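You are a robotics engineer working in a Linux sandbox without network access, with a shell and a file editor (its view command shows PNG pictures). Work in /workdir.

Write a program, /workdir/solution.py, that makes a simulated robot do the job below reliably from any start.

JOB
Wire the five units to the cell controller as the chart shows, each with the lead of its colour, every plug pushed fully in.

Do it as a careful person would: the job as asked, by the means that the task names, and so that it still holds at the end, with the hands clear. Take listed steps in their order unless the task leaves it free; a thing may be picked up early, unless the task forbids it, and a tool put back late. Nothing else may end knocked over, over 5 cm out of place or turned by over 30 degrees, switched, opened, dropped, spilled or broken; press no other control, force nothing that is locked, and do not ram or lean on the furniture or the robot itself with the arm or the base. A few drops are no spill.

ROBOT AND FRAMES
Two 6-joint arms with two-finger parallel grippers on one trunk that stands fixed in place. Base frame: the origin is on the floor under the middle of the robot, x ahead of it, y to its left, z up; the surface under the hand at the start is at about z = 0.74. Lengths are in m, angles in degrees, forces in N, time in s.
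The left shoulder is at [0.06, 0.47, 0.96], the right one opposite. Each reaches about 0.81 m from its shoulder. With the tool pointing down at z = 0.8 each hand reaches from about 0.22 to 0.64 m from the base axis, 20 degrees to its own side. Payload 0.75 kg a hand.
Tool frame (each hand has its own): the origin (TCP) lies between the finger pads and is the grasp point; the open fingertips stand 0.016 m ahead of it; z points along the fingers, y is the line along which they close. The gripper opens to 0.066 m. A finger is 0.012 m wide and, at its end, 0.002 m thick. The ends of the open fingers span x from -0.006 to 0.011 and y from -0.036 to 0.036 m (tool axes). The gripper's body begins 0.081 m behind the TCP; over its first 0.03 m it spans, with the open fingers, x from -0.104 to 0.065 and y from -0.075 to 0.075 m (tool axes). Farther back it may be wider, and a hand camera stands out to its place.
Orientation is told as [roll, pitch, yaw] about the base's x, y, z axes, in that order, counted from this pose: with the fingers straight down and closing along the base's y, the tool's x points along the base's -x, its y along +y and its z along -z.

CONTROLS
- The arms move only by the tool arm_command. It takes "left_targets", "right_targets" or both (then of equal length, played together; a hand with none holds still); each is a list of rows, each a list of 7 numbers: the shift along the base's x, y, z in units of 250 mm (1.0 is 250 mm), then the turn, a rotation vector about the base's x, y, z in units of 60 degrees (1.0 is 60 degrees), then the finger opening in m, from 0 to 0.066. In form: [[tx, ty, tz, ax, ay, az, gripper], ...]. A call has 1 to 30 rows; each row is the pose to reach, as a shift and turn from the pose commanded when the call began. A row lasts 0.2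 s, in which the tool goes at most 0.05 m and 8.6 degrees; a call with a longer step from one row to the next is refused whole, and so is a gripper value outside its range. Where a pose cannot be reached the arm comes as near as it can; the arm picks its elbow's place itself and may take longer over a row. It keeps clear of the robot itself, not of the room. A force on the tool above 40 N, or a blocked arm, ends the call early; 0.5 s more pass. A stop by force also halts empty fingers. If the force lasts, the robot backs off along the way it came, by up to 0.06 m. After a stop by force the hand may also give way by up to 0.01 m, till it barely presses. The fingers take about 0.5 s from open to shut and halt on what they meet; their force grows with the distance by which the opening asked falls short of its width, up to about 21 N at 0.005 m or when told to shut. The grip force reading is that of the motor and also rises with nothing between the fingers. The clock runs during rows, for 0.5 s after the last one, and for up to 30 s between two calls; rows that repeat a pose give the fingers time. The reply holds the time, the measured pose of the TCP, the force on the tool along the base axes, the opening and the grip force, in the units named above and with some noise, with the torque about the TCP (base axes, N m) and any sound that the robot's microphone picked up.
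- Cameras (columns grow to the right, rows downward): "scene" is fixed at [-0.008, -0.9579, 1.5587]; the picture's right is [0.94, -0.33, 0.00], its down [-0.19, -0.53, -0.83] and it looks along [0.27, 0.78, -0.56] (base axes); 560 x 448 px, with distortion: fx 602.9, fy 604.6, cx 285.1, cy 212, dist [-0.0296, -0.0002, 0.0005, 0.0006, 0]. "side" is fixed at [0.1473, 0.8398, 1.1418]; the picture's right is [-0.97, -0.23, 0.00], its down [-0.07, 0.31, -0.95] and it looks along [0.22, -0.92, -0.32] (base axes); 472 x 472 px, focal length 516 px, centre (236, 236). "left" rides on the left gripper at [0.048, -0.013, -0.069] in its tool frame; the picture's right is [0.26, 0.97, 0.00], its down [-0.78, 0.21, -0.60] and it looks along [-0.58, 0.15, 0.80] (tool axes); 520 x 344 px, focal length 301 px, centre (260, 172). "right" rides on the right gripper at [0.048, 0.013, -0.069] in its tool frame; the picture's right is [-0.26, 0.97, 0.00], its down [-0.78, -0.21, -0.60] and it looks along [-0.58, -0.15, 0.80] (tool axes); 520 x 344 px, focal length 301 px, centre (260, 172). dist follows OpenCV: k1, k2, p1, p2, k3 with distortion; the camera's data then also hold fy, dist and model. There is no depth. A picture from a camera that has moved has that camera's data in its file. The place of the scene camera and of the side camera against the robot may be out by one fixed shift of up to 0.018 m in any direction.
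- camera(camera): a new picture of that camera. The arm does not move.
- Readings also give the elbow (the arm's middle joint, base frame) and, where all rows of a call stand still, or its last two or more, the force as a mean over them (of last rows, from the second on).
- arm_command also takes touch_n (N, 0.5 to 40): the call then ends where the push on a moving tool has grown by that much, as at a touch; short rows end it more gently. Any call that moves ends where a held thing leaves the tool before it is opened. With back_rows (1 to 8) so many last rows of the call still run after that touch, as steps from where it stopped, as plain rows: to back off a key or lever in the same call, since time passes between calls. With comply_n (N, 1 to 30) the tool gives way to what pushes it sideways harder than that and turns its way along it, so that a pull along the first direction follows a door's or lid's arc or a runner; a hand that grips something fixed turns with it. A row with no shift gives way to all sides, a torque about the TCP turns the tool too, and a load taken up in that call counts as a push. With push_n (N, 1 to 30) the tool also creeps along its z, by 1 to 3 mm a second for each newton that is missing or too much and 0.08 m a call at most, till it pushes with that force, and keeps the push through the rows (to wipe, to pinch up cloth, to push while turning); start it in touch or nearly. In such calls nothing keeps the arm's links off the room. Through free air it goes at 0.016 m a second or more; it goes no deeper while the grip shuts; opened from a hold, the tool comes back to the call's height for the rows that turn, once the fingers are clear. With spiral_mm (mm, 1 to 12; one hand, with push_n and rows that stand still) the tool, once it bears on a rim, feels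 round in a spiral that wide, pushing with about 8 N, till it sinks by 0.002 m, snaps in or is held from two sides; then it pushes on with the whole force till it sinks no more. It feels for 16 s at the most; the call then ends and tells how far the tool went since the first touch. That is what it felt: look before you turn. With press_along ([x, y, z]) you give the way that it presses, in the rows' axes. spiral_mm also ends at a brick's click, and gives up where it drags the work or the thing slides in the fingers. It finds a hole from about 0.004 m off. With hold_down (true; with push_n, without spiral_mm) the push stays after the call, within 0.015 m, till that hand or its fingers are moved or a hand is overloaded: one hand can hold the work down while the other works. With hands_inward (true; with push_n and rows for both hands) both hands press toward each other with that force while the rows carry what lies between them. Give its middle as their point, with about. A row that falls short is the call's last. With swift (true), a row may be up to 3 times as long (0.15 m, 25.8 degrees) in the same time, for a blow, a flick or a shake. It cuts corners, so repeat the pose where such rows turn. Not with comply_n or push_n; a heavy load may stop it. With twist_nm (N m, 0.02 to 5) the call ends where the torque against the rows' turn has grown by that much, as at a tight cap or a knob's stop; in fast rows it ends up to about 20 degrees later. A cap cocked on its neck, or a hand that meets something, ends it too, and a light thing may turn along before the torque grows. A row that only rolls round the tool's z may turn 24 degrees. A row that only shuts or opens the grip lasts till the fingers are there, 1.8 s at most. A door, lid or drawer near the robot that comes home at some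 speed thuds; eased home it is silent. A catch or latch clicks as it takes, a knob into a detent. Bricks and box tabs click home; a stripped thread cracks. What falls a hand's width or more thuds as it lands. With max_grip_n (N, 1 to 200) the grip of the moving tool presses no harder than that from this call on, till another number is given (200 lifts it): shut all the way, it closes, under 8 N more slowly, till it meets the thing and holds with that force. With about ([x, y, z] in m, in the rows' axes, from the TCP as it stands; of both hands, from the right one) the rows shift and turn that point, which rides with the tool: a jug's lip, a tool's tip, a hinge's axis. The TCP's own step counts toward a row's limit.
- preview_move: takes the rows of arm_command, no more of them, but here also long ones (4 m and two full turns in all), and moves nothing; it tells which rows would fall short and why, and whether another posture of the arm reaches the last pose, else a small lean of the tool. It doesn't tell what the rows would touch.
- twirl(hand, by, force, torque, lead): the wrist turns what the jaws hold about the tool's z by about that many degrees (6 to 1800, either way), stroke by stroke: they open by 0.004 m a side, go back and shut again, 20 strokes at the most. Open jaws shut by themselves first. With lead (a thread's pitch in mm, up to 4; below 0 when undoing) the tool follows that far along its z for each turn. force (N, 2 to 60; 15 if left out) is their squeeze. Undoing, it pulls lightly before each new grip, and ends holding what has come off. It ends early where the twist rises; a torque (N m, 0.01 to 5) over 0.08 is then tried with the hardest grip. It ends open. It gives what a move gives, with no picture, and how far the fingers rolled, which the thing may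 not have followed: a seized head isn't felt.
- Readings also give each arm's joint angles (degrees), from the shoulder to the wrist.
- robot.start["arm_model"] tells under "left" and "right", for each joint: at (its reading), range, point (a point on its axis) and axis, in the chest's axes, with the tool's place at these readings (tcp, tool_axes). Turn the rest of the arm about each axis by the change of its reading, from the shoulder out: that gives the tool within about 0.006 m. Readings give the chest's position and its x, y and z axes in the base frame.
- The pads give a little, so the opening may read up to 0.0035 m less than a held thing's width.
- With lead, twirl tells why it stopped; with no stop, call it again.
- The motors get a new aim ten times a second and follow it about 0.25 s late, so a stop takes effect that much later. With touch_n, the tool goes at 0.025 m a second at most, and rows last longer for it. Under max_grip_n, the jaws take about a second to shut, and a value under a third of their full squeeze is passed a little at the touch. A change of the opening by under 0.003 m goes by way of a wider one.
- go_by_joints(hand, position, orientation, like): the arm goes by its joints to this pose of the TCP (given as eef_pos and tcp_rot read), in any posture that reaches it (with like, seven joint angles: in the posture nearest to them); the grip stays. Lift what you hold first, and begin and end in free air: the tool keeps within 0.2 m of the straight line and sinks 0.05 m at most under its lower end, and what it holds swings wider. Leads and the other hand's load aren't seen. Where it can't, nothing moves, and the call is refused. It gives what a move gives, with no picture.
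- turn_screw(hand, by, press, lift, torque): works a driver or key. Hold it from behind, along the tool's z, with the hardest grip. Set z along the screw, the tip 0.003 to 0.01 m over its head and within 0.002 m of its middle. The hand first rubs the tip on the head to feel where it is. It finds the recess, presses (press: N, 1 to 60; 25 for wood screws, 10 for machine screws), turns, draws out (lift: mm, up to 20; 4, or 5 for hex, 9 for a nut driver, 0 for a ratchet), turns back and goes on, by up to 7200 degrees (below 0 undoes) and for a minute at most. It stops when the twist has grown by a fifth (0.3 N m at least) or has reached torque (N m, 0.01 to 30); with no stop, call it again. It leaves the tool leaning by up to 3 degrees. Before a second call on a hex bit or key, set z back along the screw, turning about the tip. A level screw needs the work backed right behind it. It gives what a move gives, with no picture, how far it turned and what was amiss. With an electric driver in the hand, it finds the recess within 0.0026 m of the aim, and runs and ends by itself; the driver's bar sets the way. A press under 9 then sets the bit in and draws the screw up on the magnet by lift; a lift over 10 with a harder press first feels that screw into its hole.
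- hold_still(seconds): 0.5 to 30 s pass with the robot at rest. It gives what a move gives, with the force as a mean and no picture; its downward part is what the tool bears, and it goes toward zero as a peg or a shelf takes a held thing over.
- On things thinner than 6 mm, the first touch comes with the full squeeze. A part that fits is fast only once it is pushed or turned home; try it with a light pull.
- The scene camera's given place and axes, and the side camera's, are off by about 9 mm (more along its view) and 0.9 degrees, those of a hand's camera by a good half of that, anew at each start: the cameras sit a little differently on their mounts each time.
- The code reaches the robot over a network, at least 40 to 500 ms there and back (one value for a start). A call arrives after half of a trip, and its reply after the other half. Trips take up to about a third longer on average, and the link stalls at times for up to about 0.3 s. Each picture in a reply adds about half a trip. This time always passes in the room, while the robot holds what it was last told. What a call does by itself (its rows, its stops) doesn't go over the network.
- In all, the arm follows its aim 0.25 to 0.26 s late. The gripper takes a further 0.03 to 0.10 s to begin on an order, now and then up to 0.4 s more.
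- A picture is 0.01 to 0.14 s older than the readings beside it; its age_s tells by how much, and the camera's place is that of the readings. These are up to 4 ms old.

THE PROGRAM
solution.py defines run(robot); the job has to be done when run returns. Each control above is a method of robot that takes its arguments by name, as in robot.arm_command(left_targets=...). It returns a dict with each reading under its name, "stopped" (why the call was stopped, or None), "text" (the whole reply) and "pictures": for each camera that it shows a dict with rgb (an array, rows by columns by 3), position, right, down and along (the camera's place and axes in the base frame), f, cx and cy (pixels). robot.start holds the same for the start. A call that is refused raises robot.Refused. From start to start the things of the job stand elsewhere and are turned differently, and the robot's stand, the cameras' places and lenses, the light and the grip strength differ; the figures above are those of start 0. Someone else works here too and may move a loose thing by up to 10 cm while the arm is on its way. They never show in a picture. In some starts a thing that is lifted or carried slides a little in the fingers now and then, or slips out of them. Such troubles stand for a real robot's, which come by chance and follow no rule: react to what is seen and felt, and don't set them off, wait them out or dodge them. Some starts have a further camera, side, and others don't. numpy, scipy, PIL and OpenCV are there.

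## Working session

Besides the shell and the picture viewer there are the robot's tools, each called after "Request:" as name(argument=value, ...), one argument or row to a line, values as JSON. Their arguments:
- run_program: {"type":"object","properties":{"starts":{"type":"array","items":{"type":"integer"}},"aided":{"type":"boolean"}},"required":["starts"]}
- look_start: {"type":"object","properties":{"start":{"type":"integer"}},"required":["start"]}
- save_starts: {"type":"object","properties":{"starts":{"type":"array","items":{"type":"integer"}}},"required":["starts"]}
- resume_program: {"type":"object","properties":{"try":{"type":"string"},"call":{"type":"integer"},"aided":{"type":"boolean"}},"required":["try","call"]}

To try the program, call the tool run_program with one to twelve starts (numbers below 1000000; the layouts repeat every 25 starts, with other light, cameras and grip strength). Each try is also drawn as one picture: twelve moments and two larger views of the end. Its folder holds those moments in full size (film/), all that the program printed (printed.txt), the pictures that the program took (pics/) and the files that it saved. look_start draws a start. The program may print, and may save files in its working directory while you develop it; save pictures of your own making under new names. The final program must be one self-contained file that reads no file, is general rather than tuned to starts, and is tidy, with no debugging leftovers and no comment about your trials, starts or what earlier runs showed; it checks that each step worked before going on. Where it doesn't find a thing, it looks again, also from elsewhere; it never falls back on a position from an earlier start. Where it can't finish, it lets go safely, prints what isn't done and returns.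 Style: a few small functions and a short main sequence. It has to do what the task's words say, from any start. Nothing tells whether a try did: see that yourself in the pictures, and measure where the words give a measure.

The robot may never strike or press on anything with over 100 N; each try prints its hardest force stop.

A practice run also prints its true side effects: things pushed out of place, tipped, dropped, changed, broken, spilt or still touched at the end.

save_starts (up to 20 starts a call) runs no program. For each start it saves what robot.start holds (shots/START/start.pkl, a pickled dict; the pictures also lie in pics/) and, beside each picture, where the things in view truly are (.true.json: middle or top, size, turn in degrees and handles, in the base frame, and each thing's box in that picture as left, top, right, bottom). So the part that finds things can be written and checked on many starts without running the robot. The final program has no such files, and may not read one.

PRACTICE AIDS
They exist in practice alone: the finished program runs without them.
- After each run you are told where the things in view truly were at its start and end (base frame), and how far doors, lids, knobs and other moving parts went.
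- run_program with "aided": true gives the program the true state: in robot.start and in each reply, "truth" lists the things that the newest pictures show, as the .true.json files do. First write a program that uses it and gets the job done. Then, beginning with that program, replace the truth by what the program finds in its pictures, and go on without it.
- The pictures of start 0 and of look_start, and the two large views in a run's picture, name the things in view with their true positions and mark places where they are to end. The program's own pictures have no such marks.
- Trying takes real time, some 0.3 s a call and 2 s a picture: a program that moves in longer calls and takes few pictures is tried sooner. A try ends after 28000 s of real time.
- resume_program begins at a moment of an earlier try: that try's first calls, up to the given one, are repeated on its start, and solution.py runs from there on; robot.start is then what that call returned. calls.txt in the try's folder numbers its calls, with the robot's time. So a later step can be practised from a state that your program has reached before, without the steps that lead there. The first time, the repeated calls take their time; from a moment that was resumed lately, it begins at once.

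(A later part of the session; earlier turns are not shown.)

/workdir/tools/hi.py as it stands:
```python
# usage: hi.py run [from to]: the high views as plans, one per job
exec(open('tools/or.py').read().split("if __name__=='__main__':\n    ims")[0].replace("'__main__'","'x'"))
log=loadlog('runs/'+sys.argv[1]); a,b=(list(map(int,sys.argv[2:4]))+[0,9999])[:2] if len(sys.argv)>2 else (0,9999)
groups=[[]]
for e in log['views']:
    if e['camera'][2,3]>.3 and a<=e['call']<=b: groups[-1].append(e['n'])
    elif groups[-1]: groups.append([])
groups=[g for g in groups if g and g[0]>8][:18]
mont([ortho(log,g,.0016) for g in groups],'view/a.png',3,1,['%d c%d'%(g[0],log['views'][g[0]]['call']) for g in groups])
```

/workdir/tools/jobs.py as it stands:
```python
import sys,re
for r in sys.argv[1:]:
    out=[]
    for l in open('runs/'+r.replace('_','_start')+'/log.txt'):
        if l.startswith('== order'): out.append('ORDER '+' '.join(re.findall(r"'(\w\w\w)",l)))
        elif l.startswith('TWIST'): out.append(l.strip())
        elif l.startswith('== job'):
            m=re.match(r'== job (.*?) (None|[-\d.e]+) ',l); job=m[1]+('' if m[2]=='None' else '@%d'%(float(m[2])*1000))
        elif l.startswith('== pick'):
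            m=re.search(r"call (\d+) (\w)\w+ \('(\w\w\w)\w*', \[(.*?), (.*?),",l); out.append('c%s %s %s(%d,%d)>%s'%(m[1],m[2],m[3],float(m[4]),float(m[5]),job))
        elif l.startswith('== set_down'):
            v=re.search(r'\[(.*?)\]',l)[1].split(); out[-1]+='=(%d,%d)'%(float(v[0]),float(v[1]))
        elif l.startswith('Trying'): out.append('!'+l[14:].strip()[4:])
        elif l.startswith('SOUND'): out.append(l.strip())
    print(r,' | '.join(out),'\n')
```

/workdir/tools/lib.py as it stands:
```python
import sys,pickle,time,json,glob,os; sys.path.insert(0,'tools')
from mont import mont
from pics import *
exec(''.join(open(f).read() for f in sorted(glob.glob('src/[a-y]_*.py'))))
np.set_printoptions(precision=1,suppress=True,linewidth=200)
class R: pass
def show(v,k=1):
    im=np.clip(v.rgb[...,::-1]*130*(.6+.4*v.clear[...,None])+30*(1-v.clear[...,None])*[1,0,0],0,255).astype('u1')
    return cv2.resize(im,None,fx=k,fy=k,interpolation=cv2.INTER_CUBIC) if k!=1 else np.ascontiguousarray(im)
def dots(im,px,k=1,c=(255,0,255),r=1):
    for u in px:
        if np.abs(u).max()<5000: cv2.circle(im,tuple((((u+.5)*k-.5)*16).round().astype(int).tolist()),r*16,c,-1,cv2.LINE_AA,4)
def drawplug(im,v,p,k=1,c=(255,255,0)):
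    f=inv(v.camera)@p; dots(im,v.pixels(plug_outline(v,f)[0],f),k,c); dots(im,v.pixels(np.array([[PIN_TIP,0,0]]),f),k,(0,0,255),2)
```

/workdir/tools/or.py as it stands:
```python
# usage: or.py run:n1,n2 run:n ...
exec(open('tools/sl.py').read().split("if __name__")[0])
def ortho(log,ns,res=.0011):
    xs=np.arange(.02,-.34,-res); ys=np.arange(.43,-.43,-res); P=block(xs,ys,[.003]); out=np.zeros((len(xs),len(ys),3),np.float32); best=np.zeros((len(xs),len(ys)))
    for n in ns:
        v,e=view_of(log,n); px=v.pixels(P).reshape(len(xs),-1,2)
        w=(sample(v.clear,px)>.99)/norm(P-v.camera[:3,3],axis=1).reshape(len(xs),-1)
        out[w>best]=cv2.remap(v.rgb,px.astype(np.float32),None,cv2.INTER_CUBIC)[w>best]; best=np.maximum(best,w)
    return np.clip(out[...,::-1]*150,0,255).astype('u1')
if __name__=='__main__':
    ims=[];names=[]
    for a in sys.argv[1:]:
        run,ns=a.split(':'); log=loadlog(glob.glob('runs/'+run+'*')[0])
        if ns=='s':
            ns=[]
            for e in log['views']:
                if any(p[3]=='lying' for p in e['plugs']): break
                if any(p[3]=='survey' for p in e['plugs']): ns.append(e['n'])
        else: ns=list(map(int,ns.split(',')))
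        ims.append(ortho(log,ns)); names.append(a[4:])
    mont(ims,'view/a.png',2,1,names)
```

View /workdir/view/b.png

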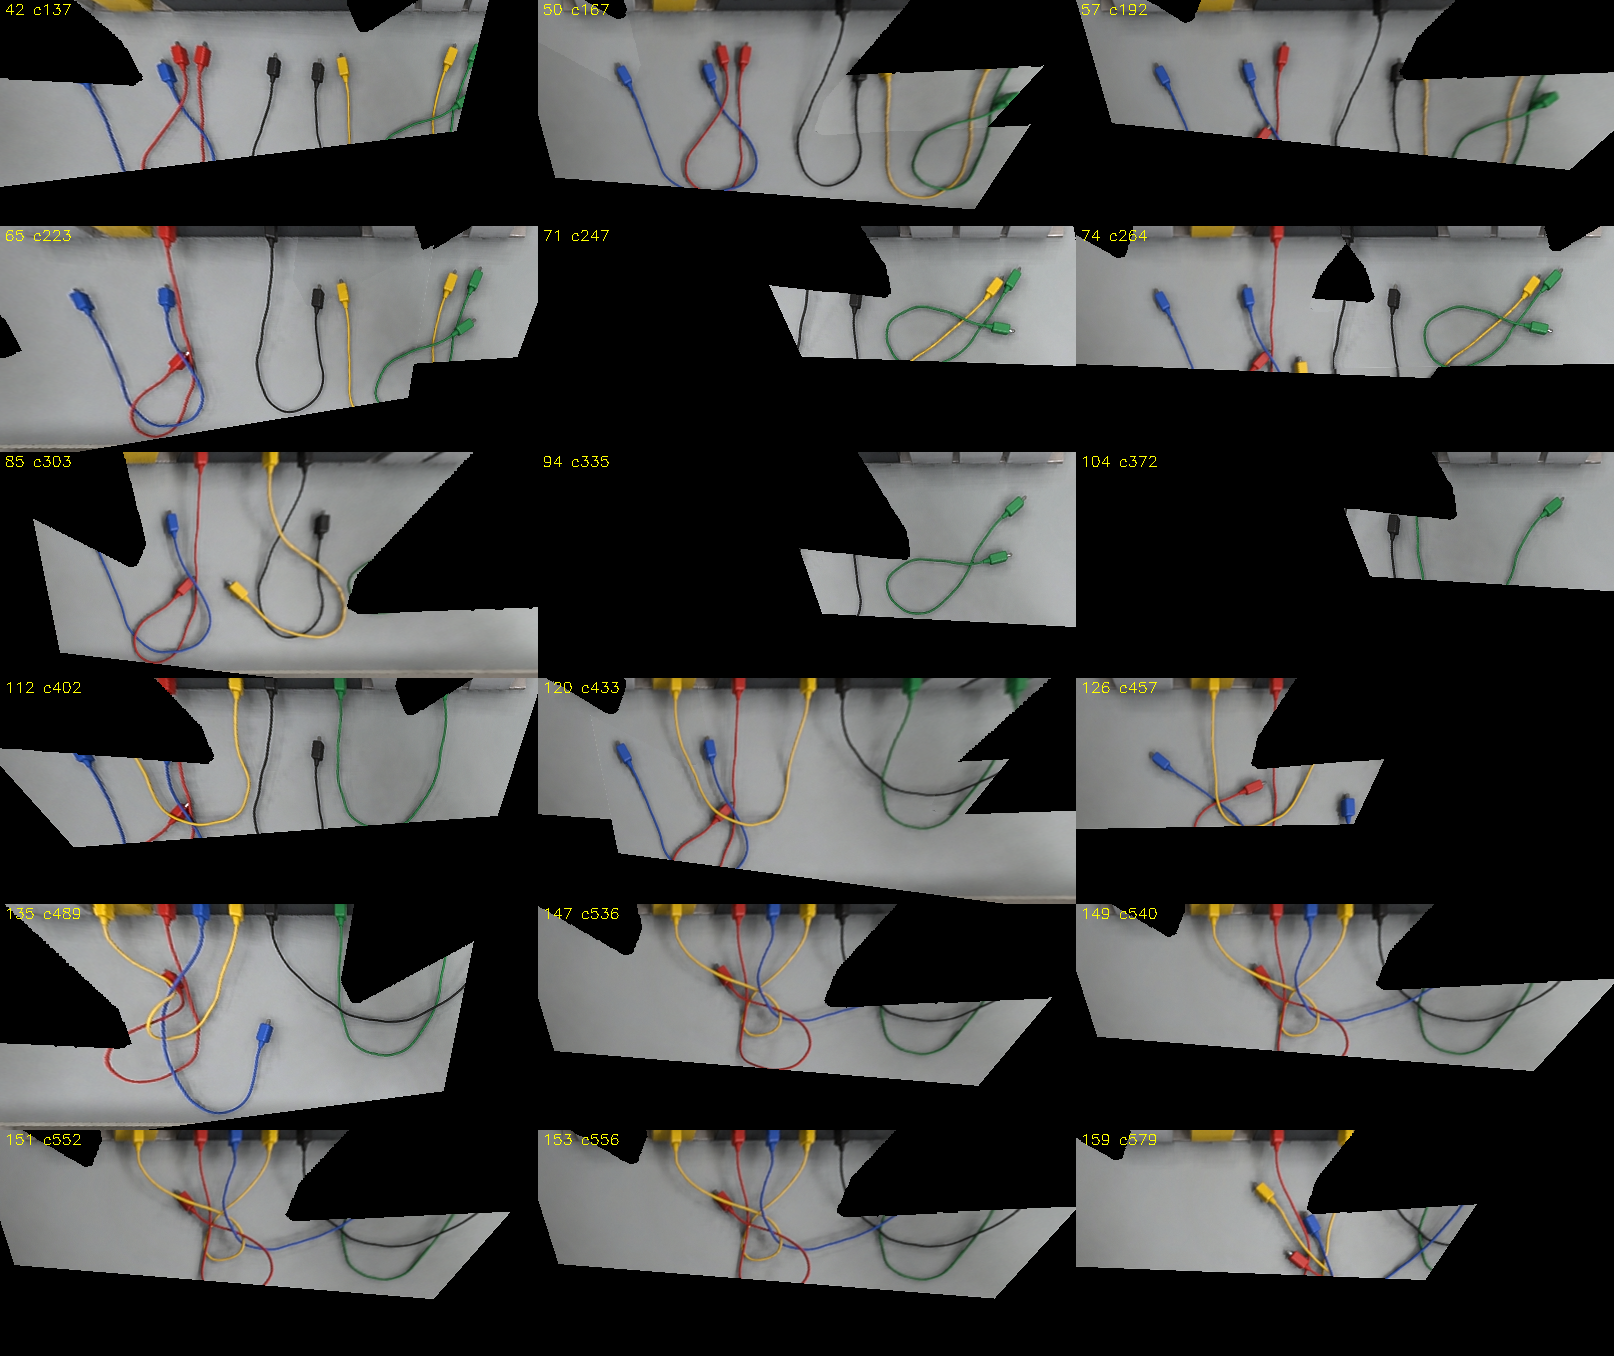

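View /workdir/view/a.png

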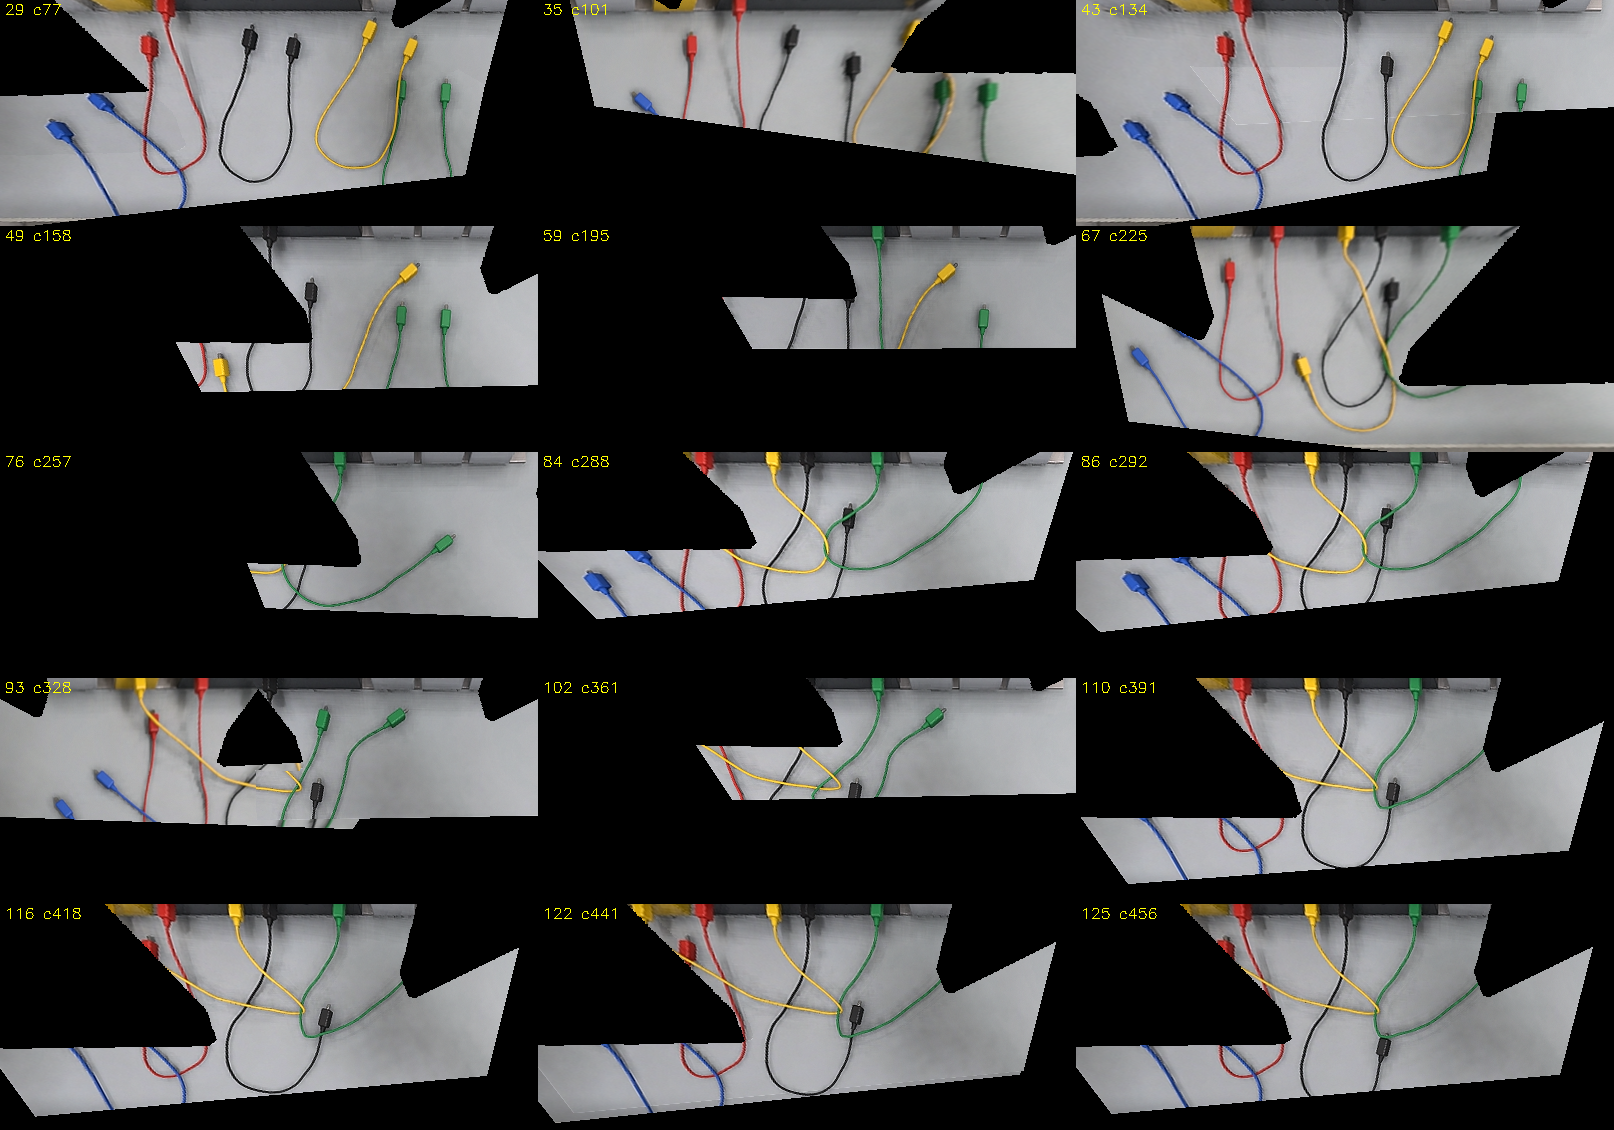

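```bash
cd /workdir && python tools/jobs.py 024_224 024_222 | sed 's/!oose plug was found | //g' | cut -c1-2400; python tools/hi.py 024_start224 30 660 && cp view/a.png view/b.png; grep -v '^ ' runs/024_start222/log.txt | grep -v 'next_job\|== job\|draw_out\|== enter' | cut -c1-90 | sed -n 5,60p
```

```text
024_224 TWIST -2.0 18 ['blue', 'red'] | c50 l blu(-153,247)>DOOR@145 | !blue plug could not be gripped | c67 l blu(-153,247)>DOOR@145 | !blue plug could not be gripped | c85 l blu(-152,248)>DOOR@145=(-116,149) | c109 l red(-102,181)>SUPPLY@113=(-100,90) | ORDER bla gre blu red yel | c132 r gre(-60,-293)>LAMP | c171 r bla(-40,-60)>HORN@-139=(-90,-153) | c195 r bla(-46,4)>OUT@1000 | c226 r bla(-87,-155)>HORN | c258 r yel(-110,-112)>STOP@84=(-210,43) | SOUND pop | c293 r bla(-210,-216)>HORN | !black plug could not be gripped | c314 r bla(-210,-217)>HORN | c348 l yel(-175,-12)>STOP@84=(-190,85) | c370 r yel(-133,-168)>IN@2000 | !yellow plug could not be gripped | c388 r yel(-134,-171)>IN@2000 | !her lead was caught with the yellow plug | c414 r gre(-28,-231)>OUT@3000 | c446 l blu(-118,149)>DOOR@15=(-210,1) | c471 l red(-107,57)>24 V@56=(-150,14) | c493 l blu(-206,305)>IN@1000 | !blue plug could not be gripped | c518 l blu(-207,307)>IN@1000 | c551 r blu(-211,-3)>DOOR | !blue plug could not be gripped | !blue lead is out of reach | c581 r blu(-210,-6)>DOOR | !blue plug could not be gripped | c608 r blu(-209,-9)>DOOR | !blue plug lies the other way round | c616 l red(-139,86)>SUPPLY | !her lead lay across the red plug | c631 l red(-139,86)>SUPPLY | SOUND pop | !her lead lay across the red plug | c668 l blu(-67,91)>IN@1000 | c701 l red(-194,111)>SUPPLY | !red plug could not be gripped | !red plug had to be moved by its lead | c734 l red(-212,113)>SUPPLY | !red plug could not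 be gripped | c760 l red(-212,112)>SUPPLY | !red plug could not be gripped | c785 l red(-152,7)>24 V | !red plug could not be gripped | c801 l red(-152,7)>24 V | c835 r yel(-141,-184)>IN@2000 | !her lead was caught with the yellow plug | !yellow plug had to be moved by its lead | c873 r yel(-208,-136)>IN@2000=(-150,11) | !yellow plug did not go into IN 2 | c957 l yel(-146,9)>IN@2000 | c994 l yel(-186,80)>STOP | c1025 r blu(-225,2)>DOOR | !blue plug is not where it was | c1033 r blu(-186,32)>DOOR | c1125 l red(-138,-107)>SUPPLY | !red plug is not where it was | !oose plug was found 

024_222 TWIST -2.0 14 ['blue', 'red'] | c42 l blu(-138,249)>DOOR@127=(-120,153) | c65 l red(-47,162)>SUPPLY@118=(-159,123) | ORDER bla gre blu red yel | c90 r gre(-75,-270)>OUT@3000=(-130,-242) | c111 r gre(-32,-327)>LAMP | c143 r bla(-42,-16)>HORN@-125=(-90,-153) | c165 r bla(-40,51)>OUT@1000 | c195 r bla(-89,-152)>HORN | c228 r yel(-119,-95)>STOP@84 | !her lead was caught with the yellow plug | c253 r yel(-114,-82)>STOP@84 | !yellow plug could not be gripped | c272 r yel(-114,-84)>STOP@84 | !her lead was caught with the yellow plug | !yellow plug had to be moved by its lead | c326 r yel(-224,-45)>STOP@84=(-210,85) | c348 r yel(-138,-163)>IN@2000 | c377 r gre(-126,-241)>OUT@3000 | c695 l blu(-120,153)>DOOR@15=(-210,29) | c719 l red(-164,106)>SUPPLY@185=(-210,143) | c743 l red(-84,99)>24 V | c828 l blu(-167,308)>IN@1000 | c914 r blu(-212,28)>DOOR | c1012 l red(-197,144)>SUPPLY | c1117 l yel(-171,51)>STOP 

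TWIST -2.0 14 ['blue', 'red']
== put_aside t=88 call 40 ('blue', [-138.0, 249.0, 31.0]) DOOR 7
== pick t=94 call 42 left ('blue', [-138.0, 249.0, 31.0]) 24 0
== set_down t=116 call 54 left blue [-120.3  153.8    7.5    0.     0.   -25.4]
== put_aside t=132 call 63 ('red', [-47.0, 162.0, -20.0]) SUPPLY 7
== pick t=138 call 65 left ('red', [-47.0, 162.0, -20.0]) 24 0
== set_down t=157 call 78 left red [-159.4  123.7    7.5    0.     0.   -28. ]
== order ('black', 'green', 'blue', 'red', 'yellow')
== put_aside t=174 call 88 ('green', [-75.0, -270.0, 34.0]) OUT 3 -15
== pick t=179 call 90 right ('green', [-75.0, -270.0, 34.0]) 10 0
== set_down t=199 call 102 right green [-130.  -242.4    7.5    0.     0.   -25. ]
== pick t=213 call 111 right ('green', [-32.0, -327.0, 30.0]) 24 0
== plug_in t=235 call 123 right LAMP 24 -10
== push_home t=250 call 133 right LAMP -10
== put_aside t=262 call 141 ('black', [-42.0, -16.0, 2.0]) HORN -7
== pick t=270 call 143 right ('black', [-42.0, -16.0, 2.0]) 24 0
== set_down t=293 call 156 right black [ -90.  -153.5    7.5    0.     0.     0. ]
== pick t=307 call 165 right ('black', [-40.0, 51.0, 28.0]) 30 0
== plug_in t=330 call 177 right OUT 1 30 0
== push_home t=343 call 187 right OUT 1 0
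== pick t=355 call 195 right ('black', [-89.0, -152.0, -3.0]) 17 0
== plug_in t=377 call 208 right HORN 17 0
== push_home t=390 call 218 right HORN 0
== put_aside t=402 call 226 ('yellow', [-119.0, -95.0, -14.0]) STOP 5
== pick t=408 call 228 right ('yellow', [-119.0, -95.0, -14.0]) 24 0
Trying again: another lead was caught with the yellow plug
== recover t=441 call 249
== put_aside t=444 call 251 ('yellow', [-114.0, -82.0, -13.0]) STOP 5
== pick t=449 call 253 right ('yellow', [-114.0, -82.0, -13.0]) 24 1
Trying again: the yellow plug could not be gripped
== recover t=469 call 267
== put_aside t=474 call 270 ('yellow', [-114.0, -84.0, -14.0]) STOP 5
== pick t=481 call 272 right ('yellow', [-114.0, -84.0, -14.0]) 24 2
Trying again: another lead was caught with the yellow plug
== recover t=514 call 293
== pull_back t=517 call 295 ('yellow', [-110.0, -70.0, -10.0])
Trying again: the yellow plug had to be moved by its lead
== recover t=547 call 308
== put_aside t=587 call 324 ('yellow', [-224.0, -45.0, 1.0]) STOP 5
== pick t=594 call 326 right ('yellow', [-224.0, -45.0, 1.0]) 17 4
== set_down t=615 call 339 right yellow [-210.    85.     7.5    0.     0.     0. ]
== pick t=629 call 348 right ('yellow', [-138.0, -163.0, -16.0]) 24 0
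== plug_in t=650 call 360 right IN 2 24 10
== push_home t=662 call 370 right IN 2 10
== pick t=673 call 377 right ('green', [-126.0, -241.0, 8.0]) 17 0
== plug_in t=692 call 389 right OUT 3 17 0
== push_home t=705 call 399 right OUT 3 0
STOP stopped in row 2 (right hand): the force on the tool passed its limit at 40 N (the re
== push_again t=716 call 407 OUT 3
== push_home t=726 call 413 right OUT 3 0
STOP stopped in row 3 (right hand): the force on the tool passed its limit at 40 N (the re
== push_again t=736 call 421 OUT 3
== push_home t=745 call 427 right OUT 3 0
== push_again t=755 call 435 OUT 3
== push_home t=764 call 441 right OUT 3 0
== push_again t=774 call 449 LAMP
```

View /workdir/view/b.png

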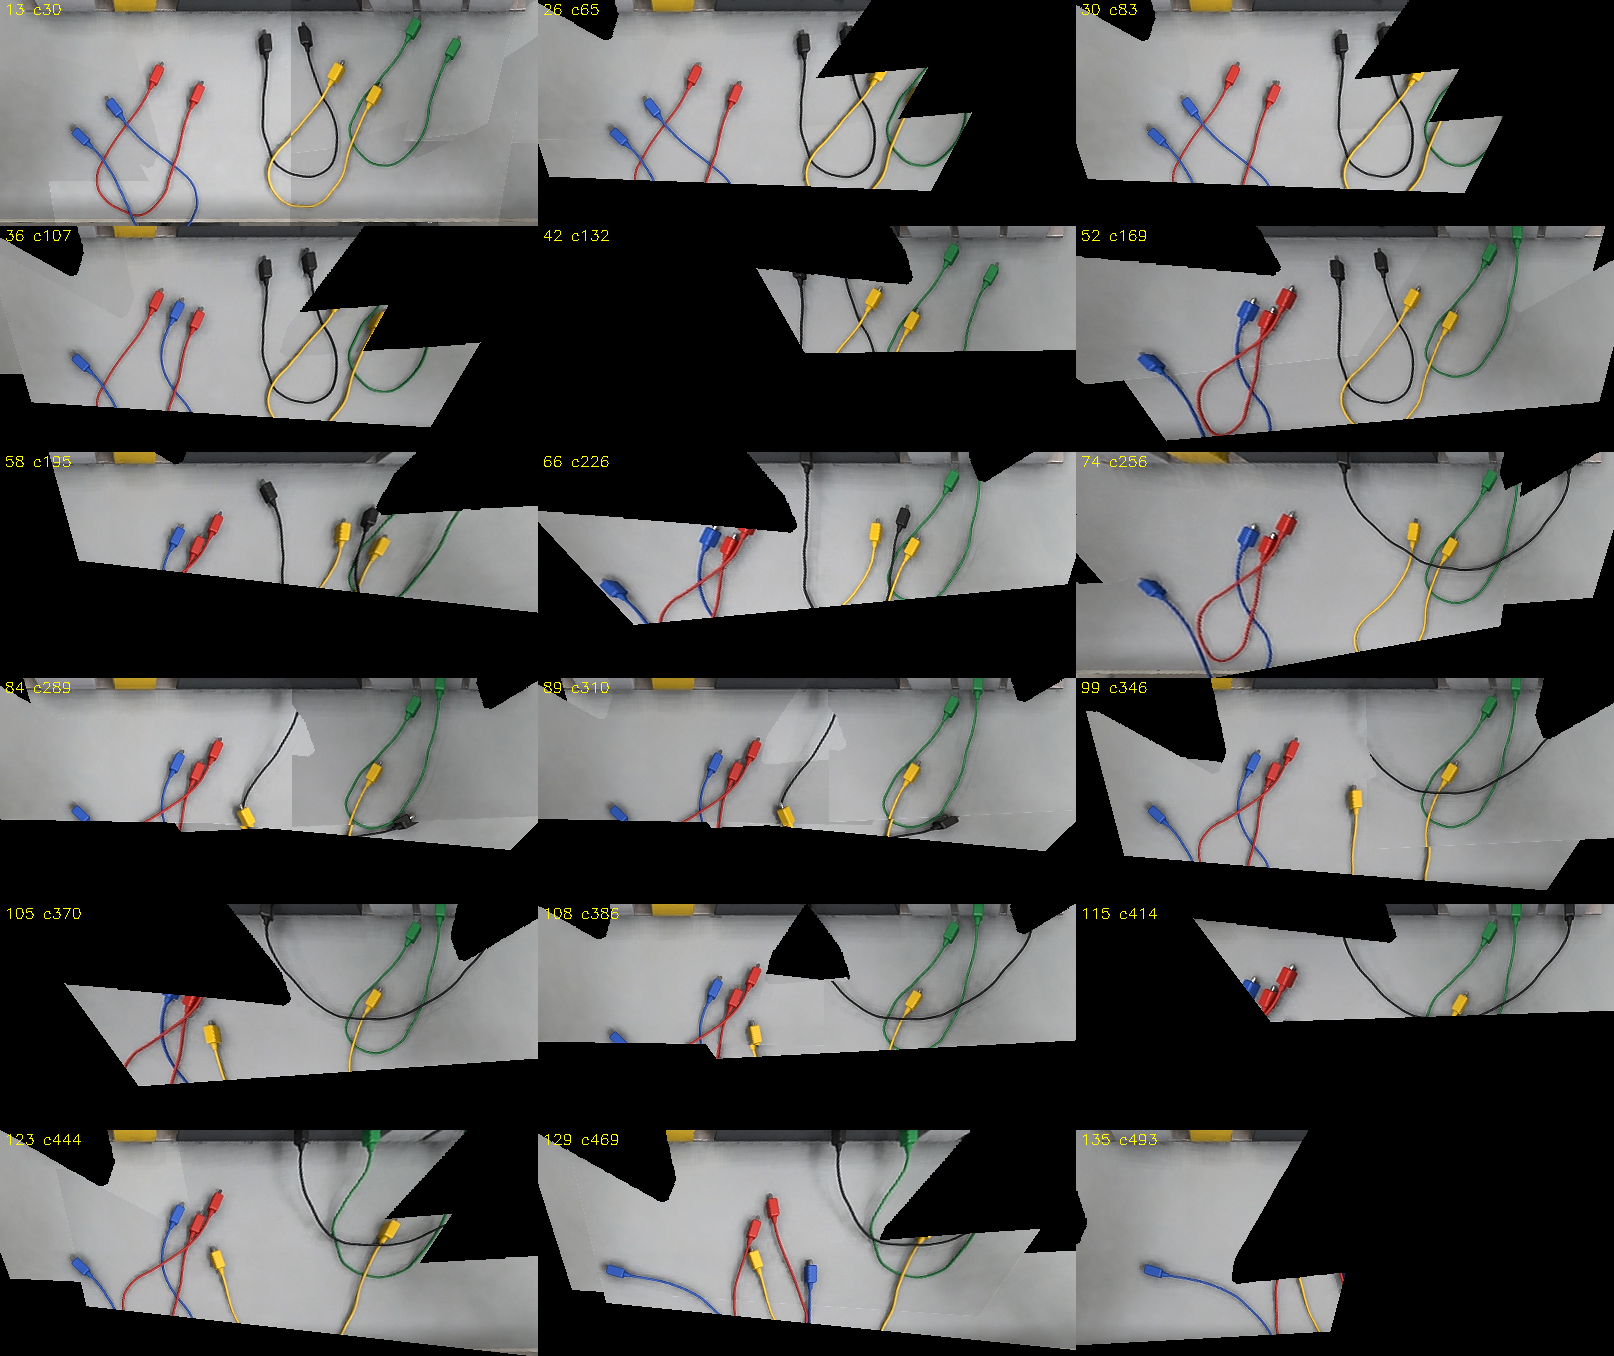

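```bash
cd /workdir && python tools/hi.py 024_start218 340 640
```

```text
(no output)
```

View /workdir/view/a.png

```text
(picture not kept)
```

```bash
cd /workdir && cat tools/pl.py
```

```text
import glob,re,sys
exec(open('tools/lib.py').read())
W={'SUPPLY':'red','24 V':'red','STOP':'yellow','IN 2':'yellow','DOOR':'blue','IN 1':'blue','LAMP':'green','OUT 3':'green','HORN':'black','OUT 1':'black'}
def states(pat):
    for f in sorted(glob.glob('runs/'+pat+'/log.txt')):
        L=open(f).read().split('\n')
        for i,l in enumerate(L):
            if l.startswith('== order'):
                j=next((x for x in L[i:] if x.startswith('== job')),'')
                it=[(c,*map(int,v)) for c,*v in re.findall(r'(\w\w\w)\((-?\d+) (-?\d+) (-?\d+)\)',j)]
                if len(it)==10:
                    P={}
                    for c in COLOURS:
                        so=sorted([n for n in W if W[n]==c],key=lambda n:-SOCKETS[n])
                        for n,t in zip(so,sorted([t for t in it if t[0]==c[:3]],key=lambda t:-t[2])): P[n]=flat_pose(t[1]*MM,t[2]*MM,PLUG_HALF,t[3]*DEG)
                    yield f[5:17],int(re.search(r'start(\d+)',f)[1])%25,P
                break
def sim(order,plugs,m):
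    lying, moved, over, cost, seq = dict(plugs), [], set(), 0, []
    while lying:
        socket, stop = next_move(W, order, lying, moved)
        places, colour, y = places_of(W, lying), W[socket], SOCKETS[socket] if stop is None else stop
        lo,hi=sorted((places[socket],y))
        over |= {(colour, W[name]) for name in places if lo-m<places[name]<hi+m and W[name]!=colour}
        cost += abs(y - places[socket]) * sum((other, colour) in over for upper, other in over if upper == colour)
        del lying[socket]; seq.append(socket.replace(' ','')+('' if stop is None else '@%d'%(stop*1000)))
        if stop is not None:
            lying[socket] = flat_pose(STOP_X, stop, PLUG_HALF, 0); moved.append(socket)
    return cost + 0.1 * len(moved), seq, sorted({'/'.join(sorted((a[:3],b[:3]))) for a,b in over if (b,a) in over})
if __name__=='__main__':
  seen=set()
  for name,lay,P in list(states('022*'))+list(states('019*'))+list(states('018*'))+list(states('017*'))+list(states('015*')):
    if lay in seen: continue
    seen.add(lay); last=None
    for m in (0,):
        o=min(permutations(COLOURS),key=lambda o:sim(o,P,m)[0]); c,s,h=sim(o,P,m)
        if (s,h)!=last: print(name,lay,m,'%.2f'%c,' '.join(s),h)
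        last=s,h
```

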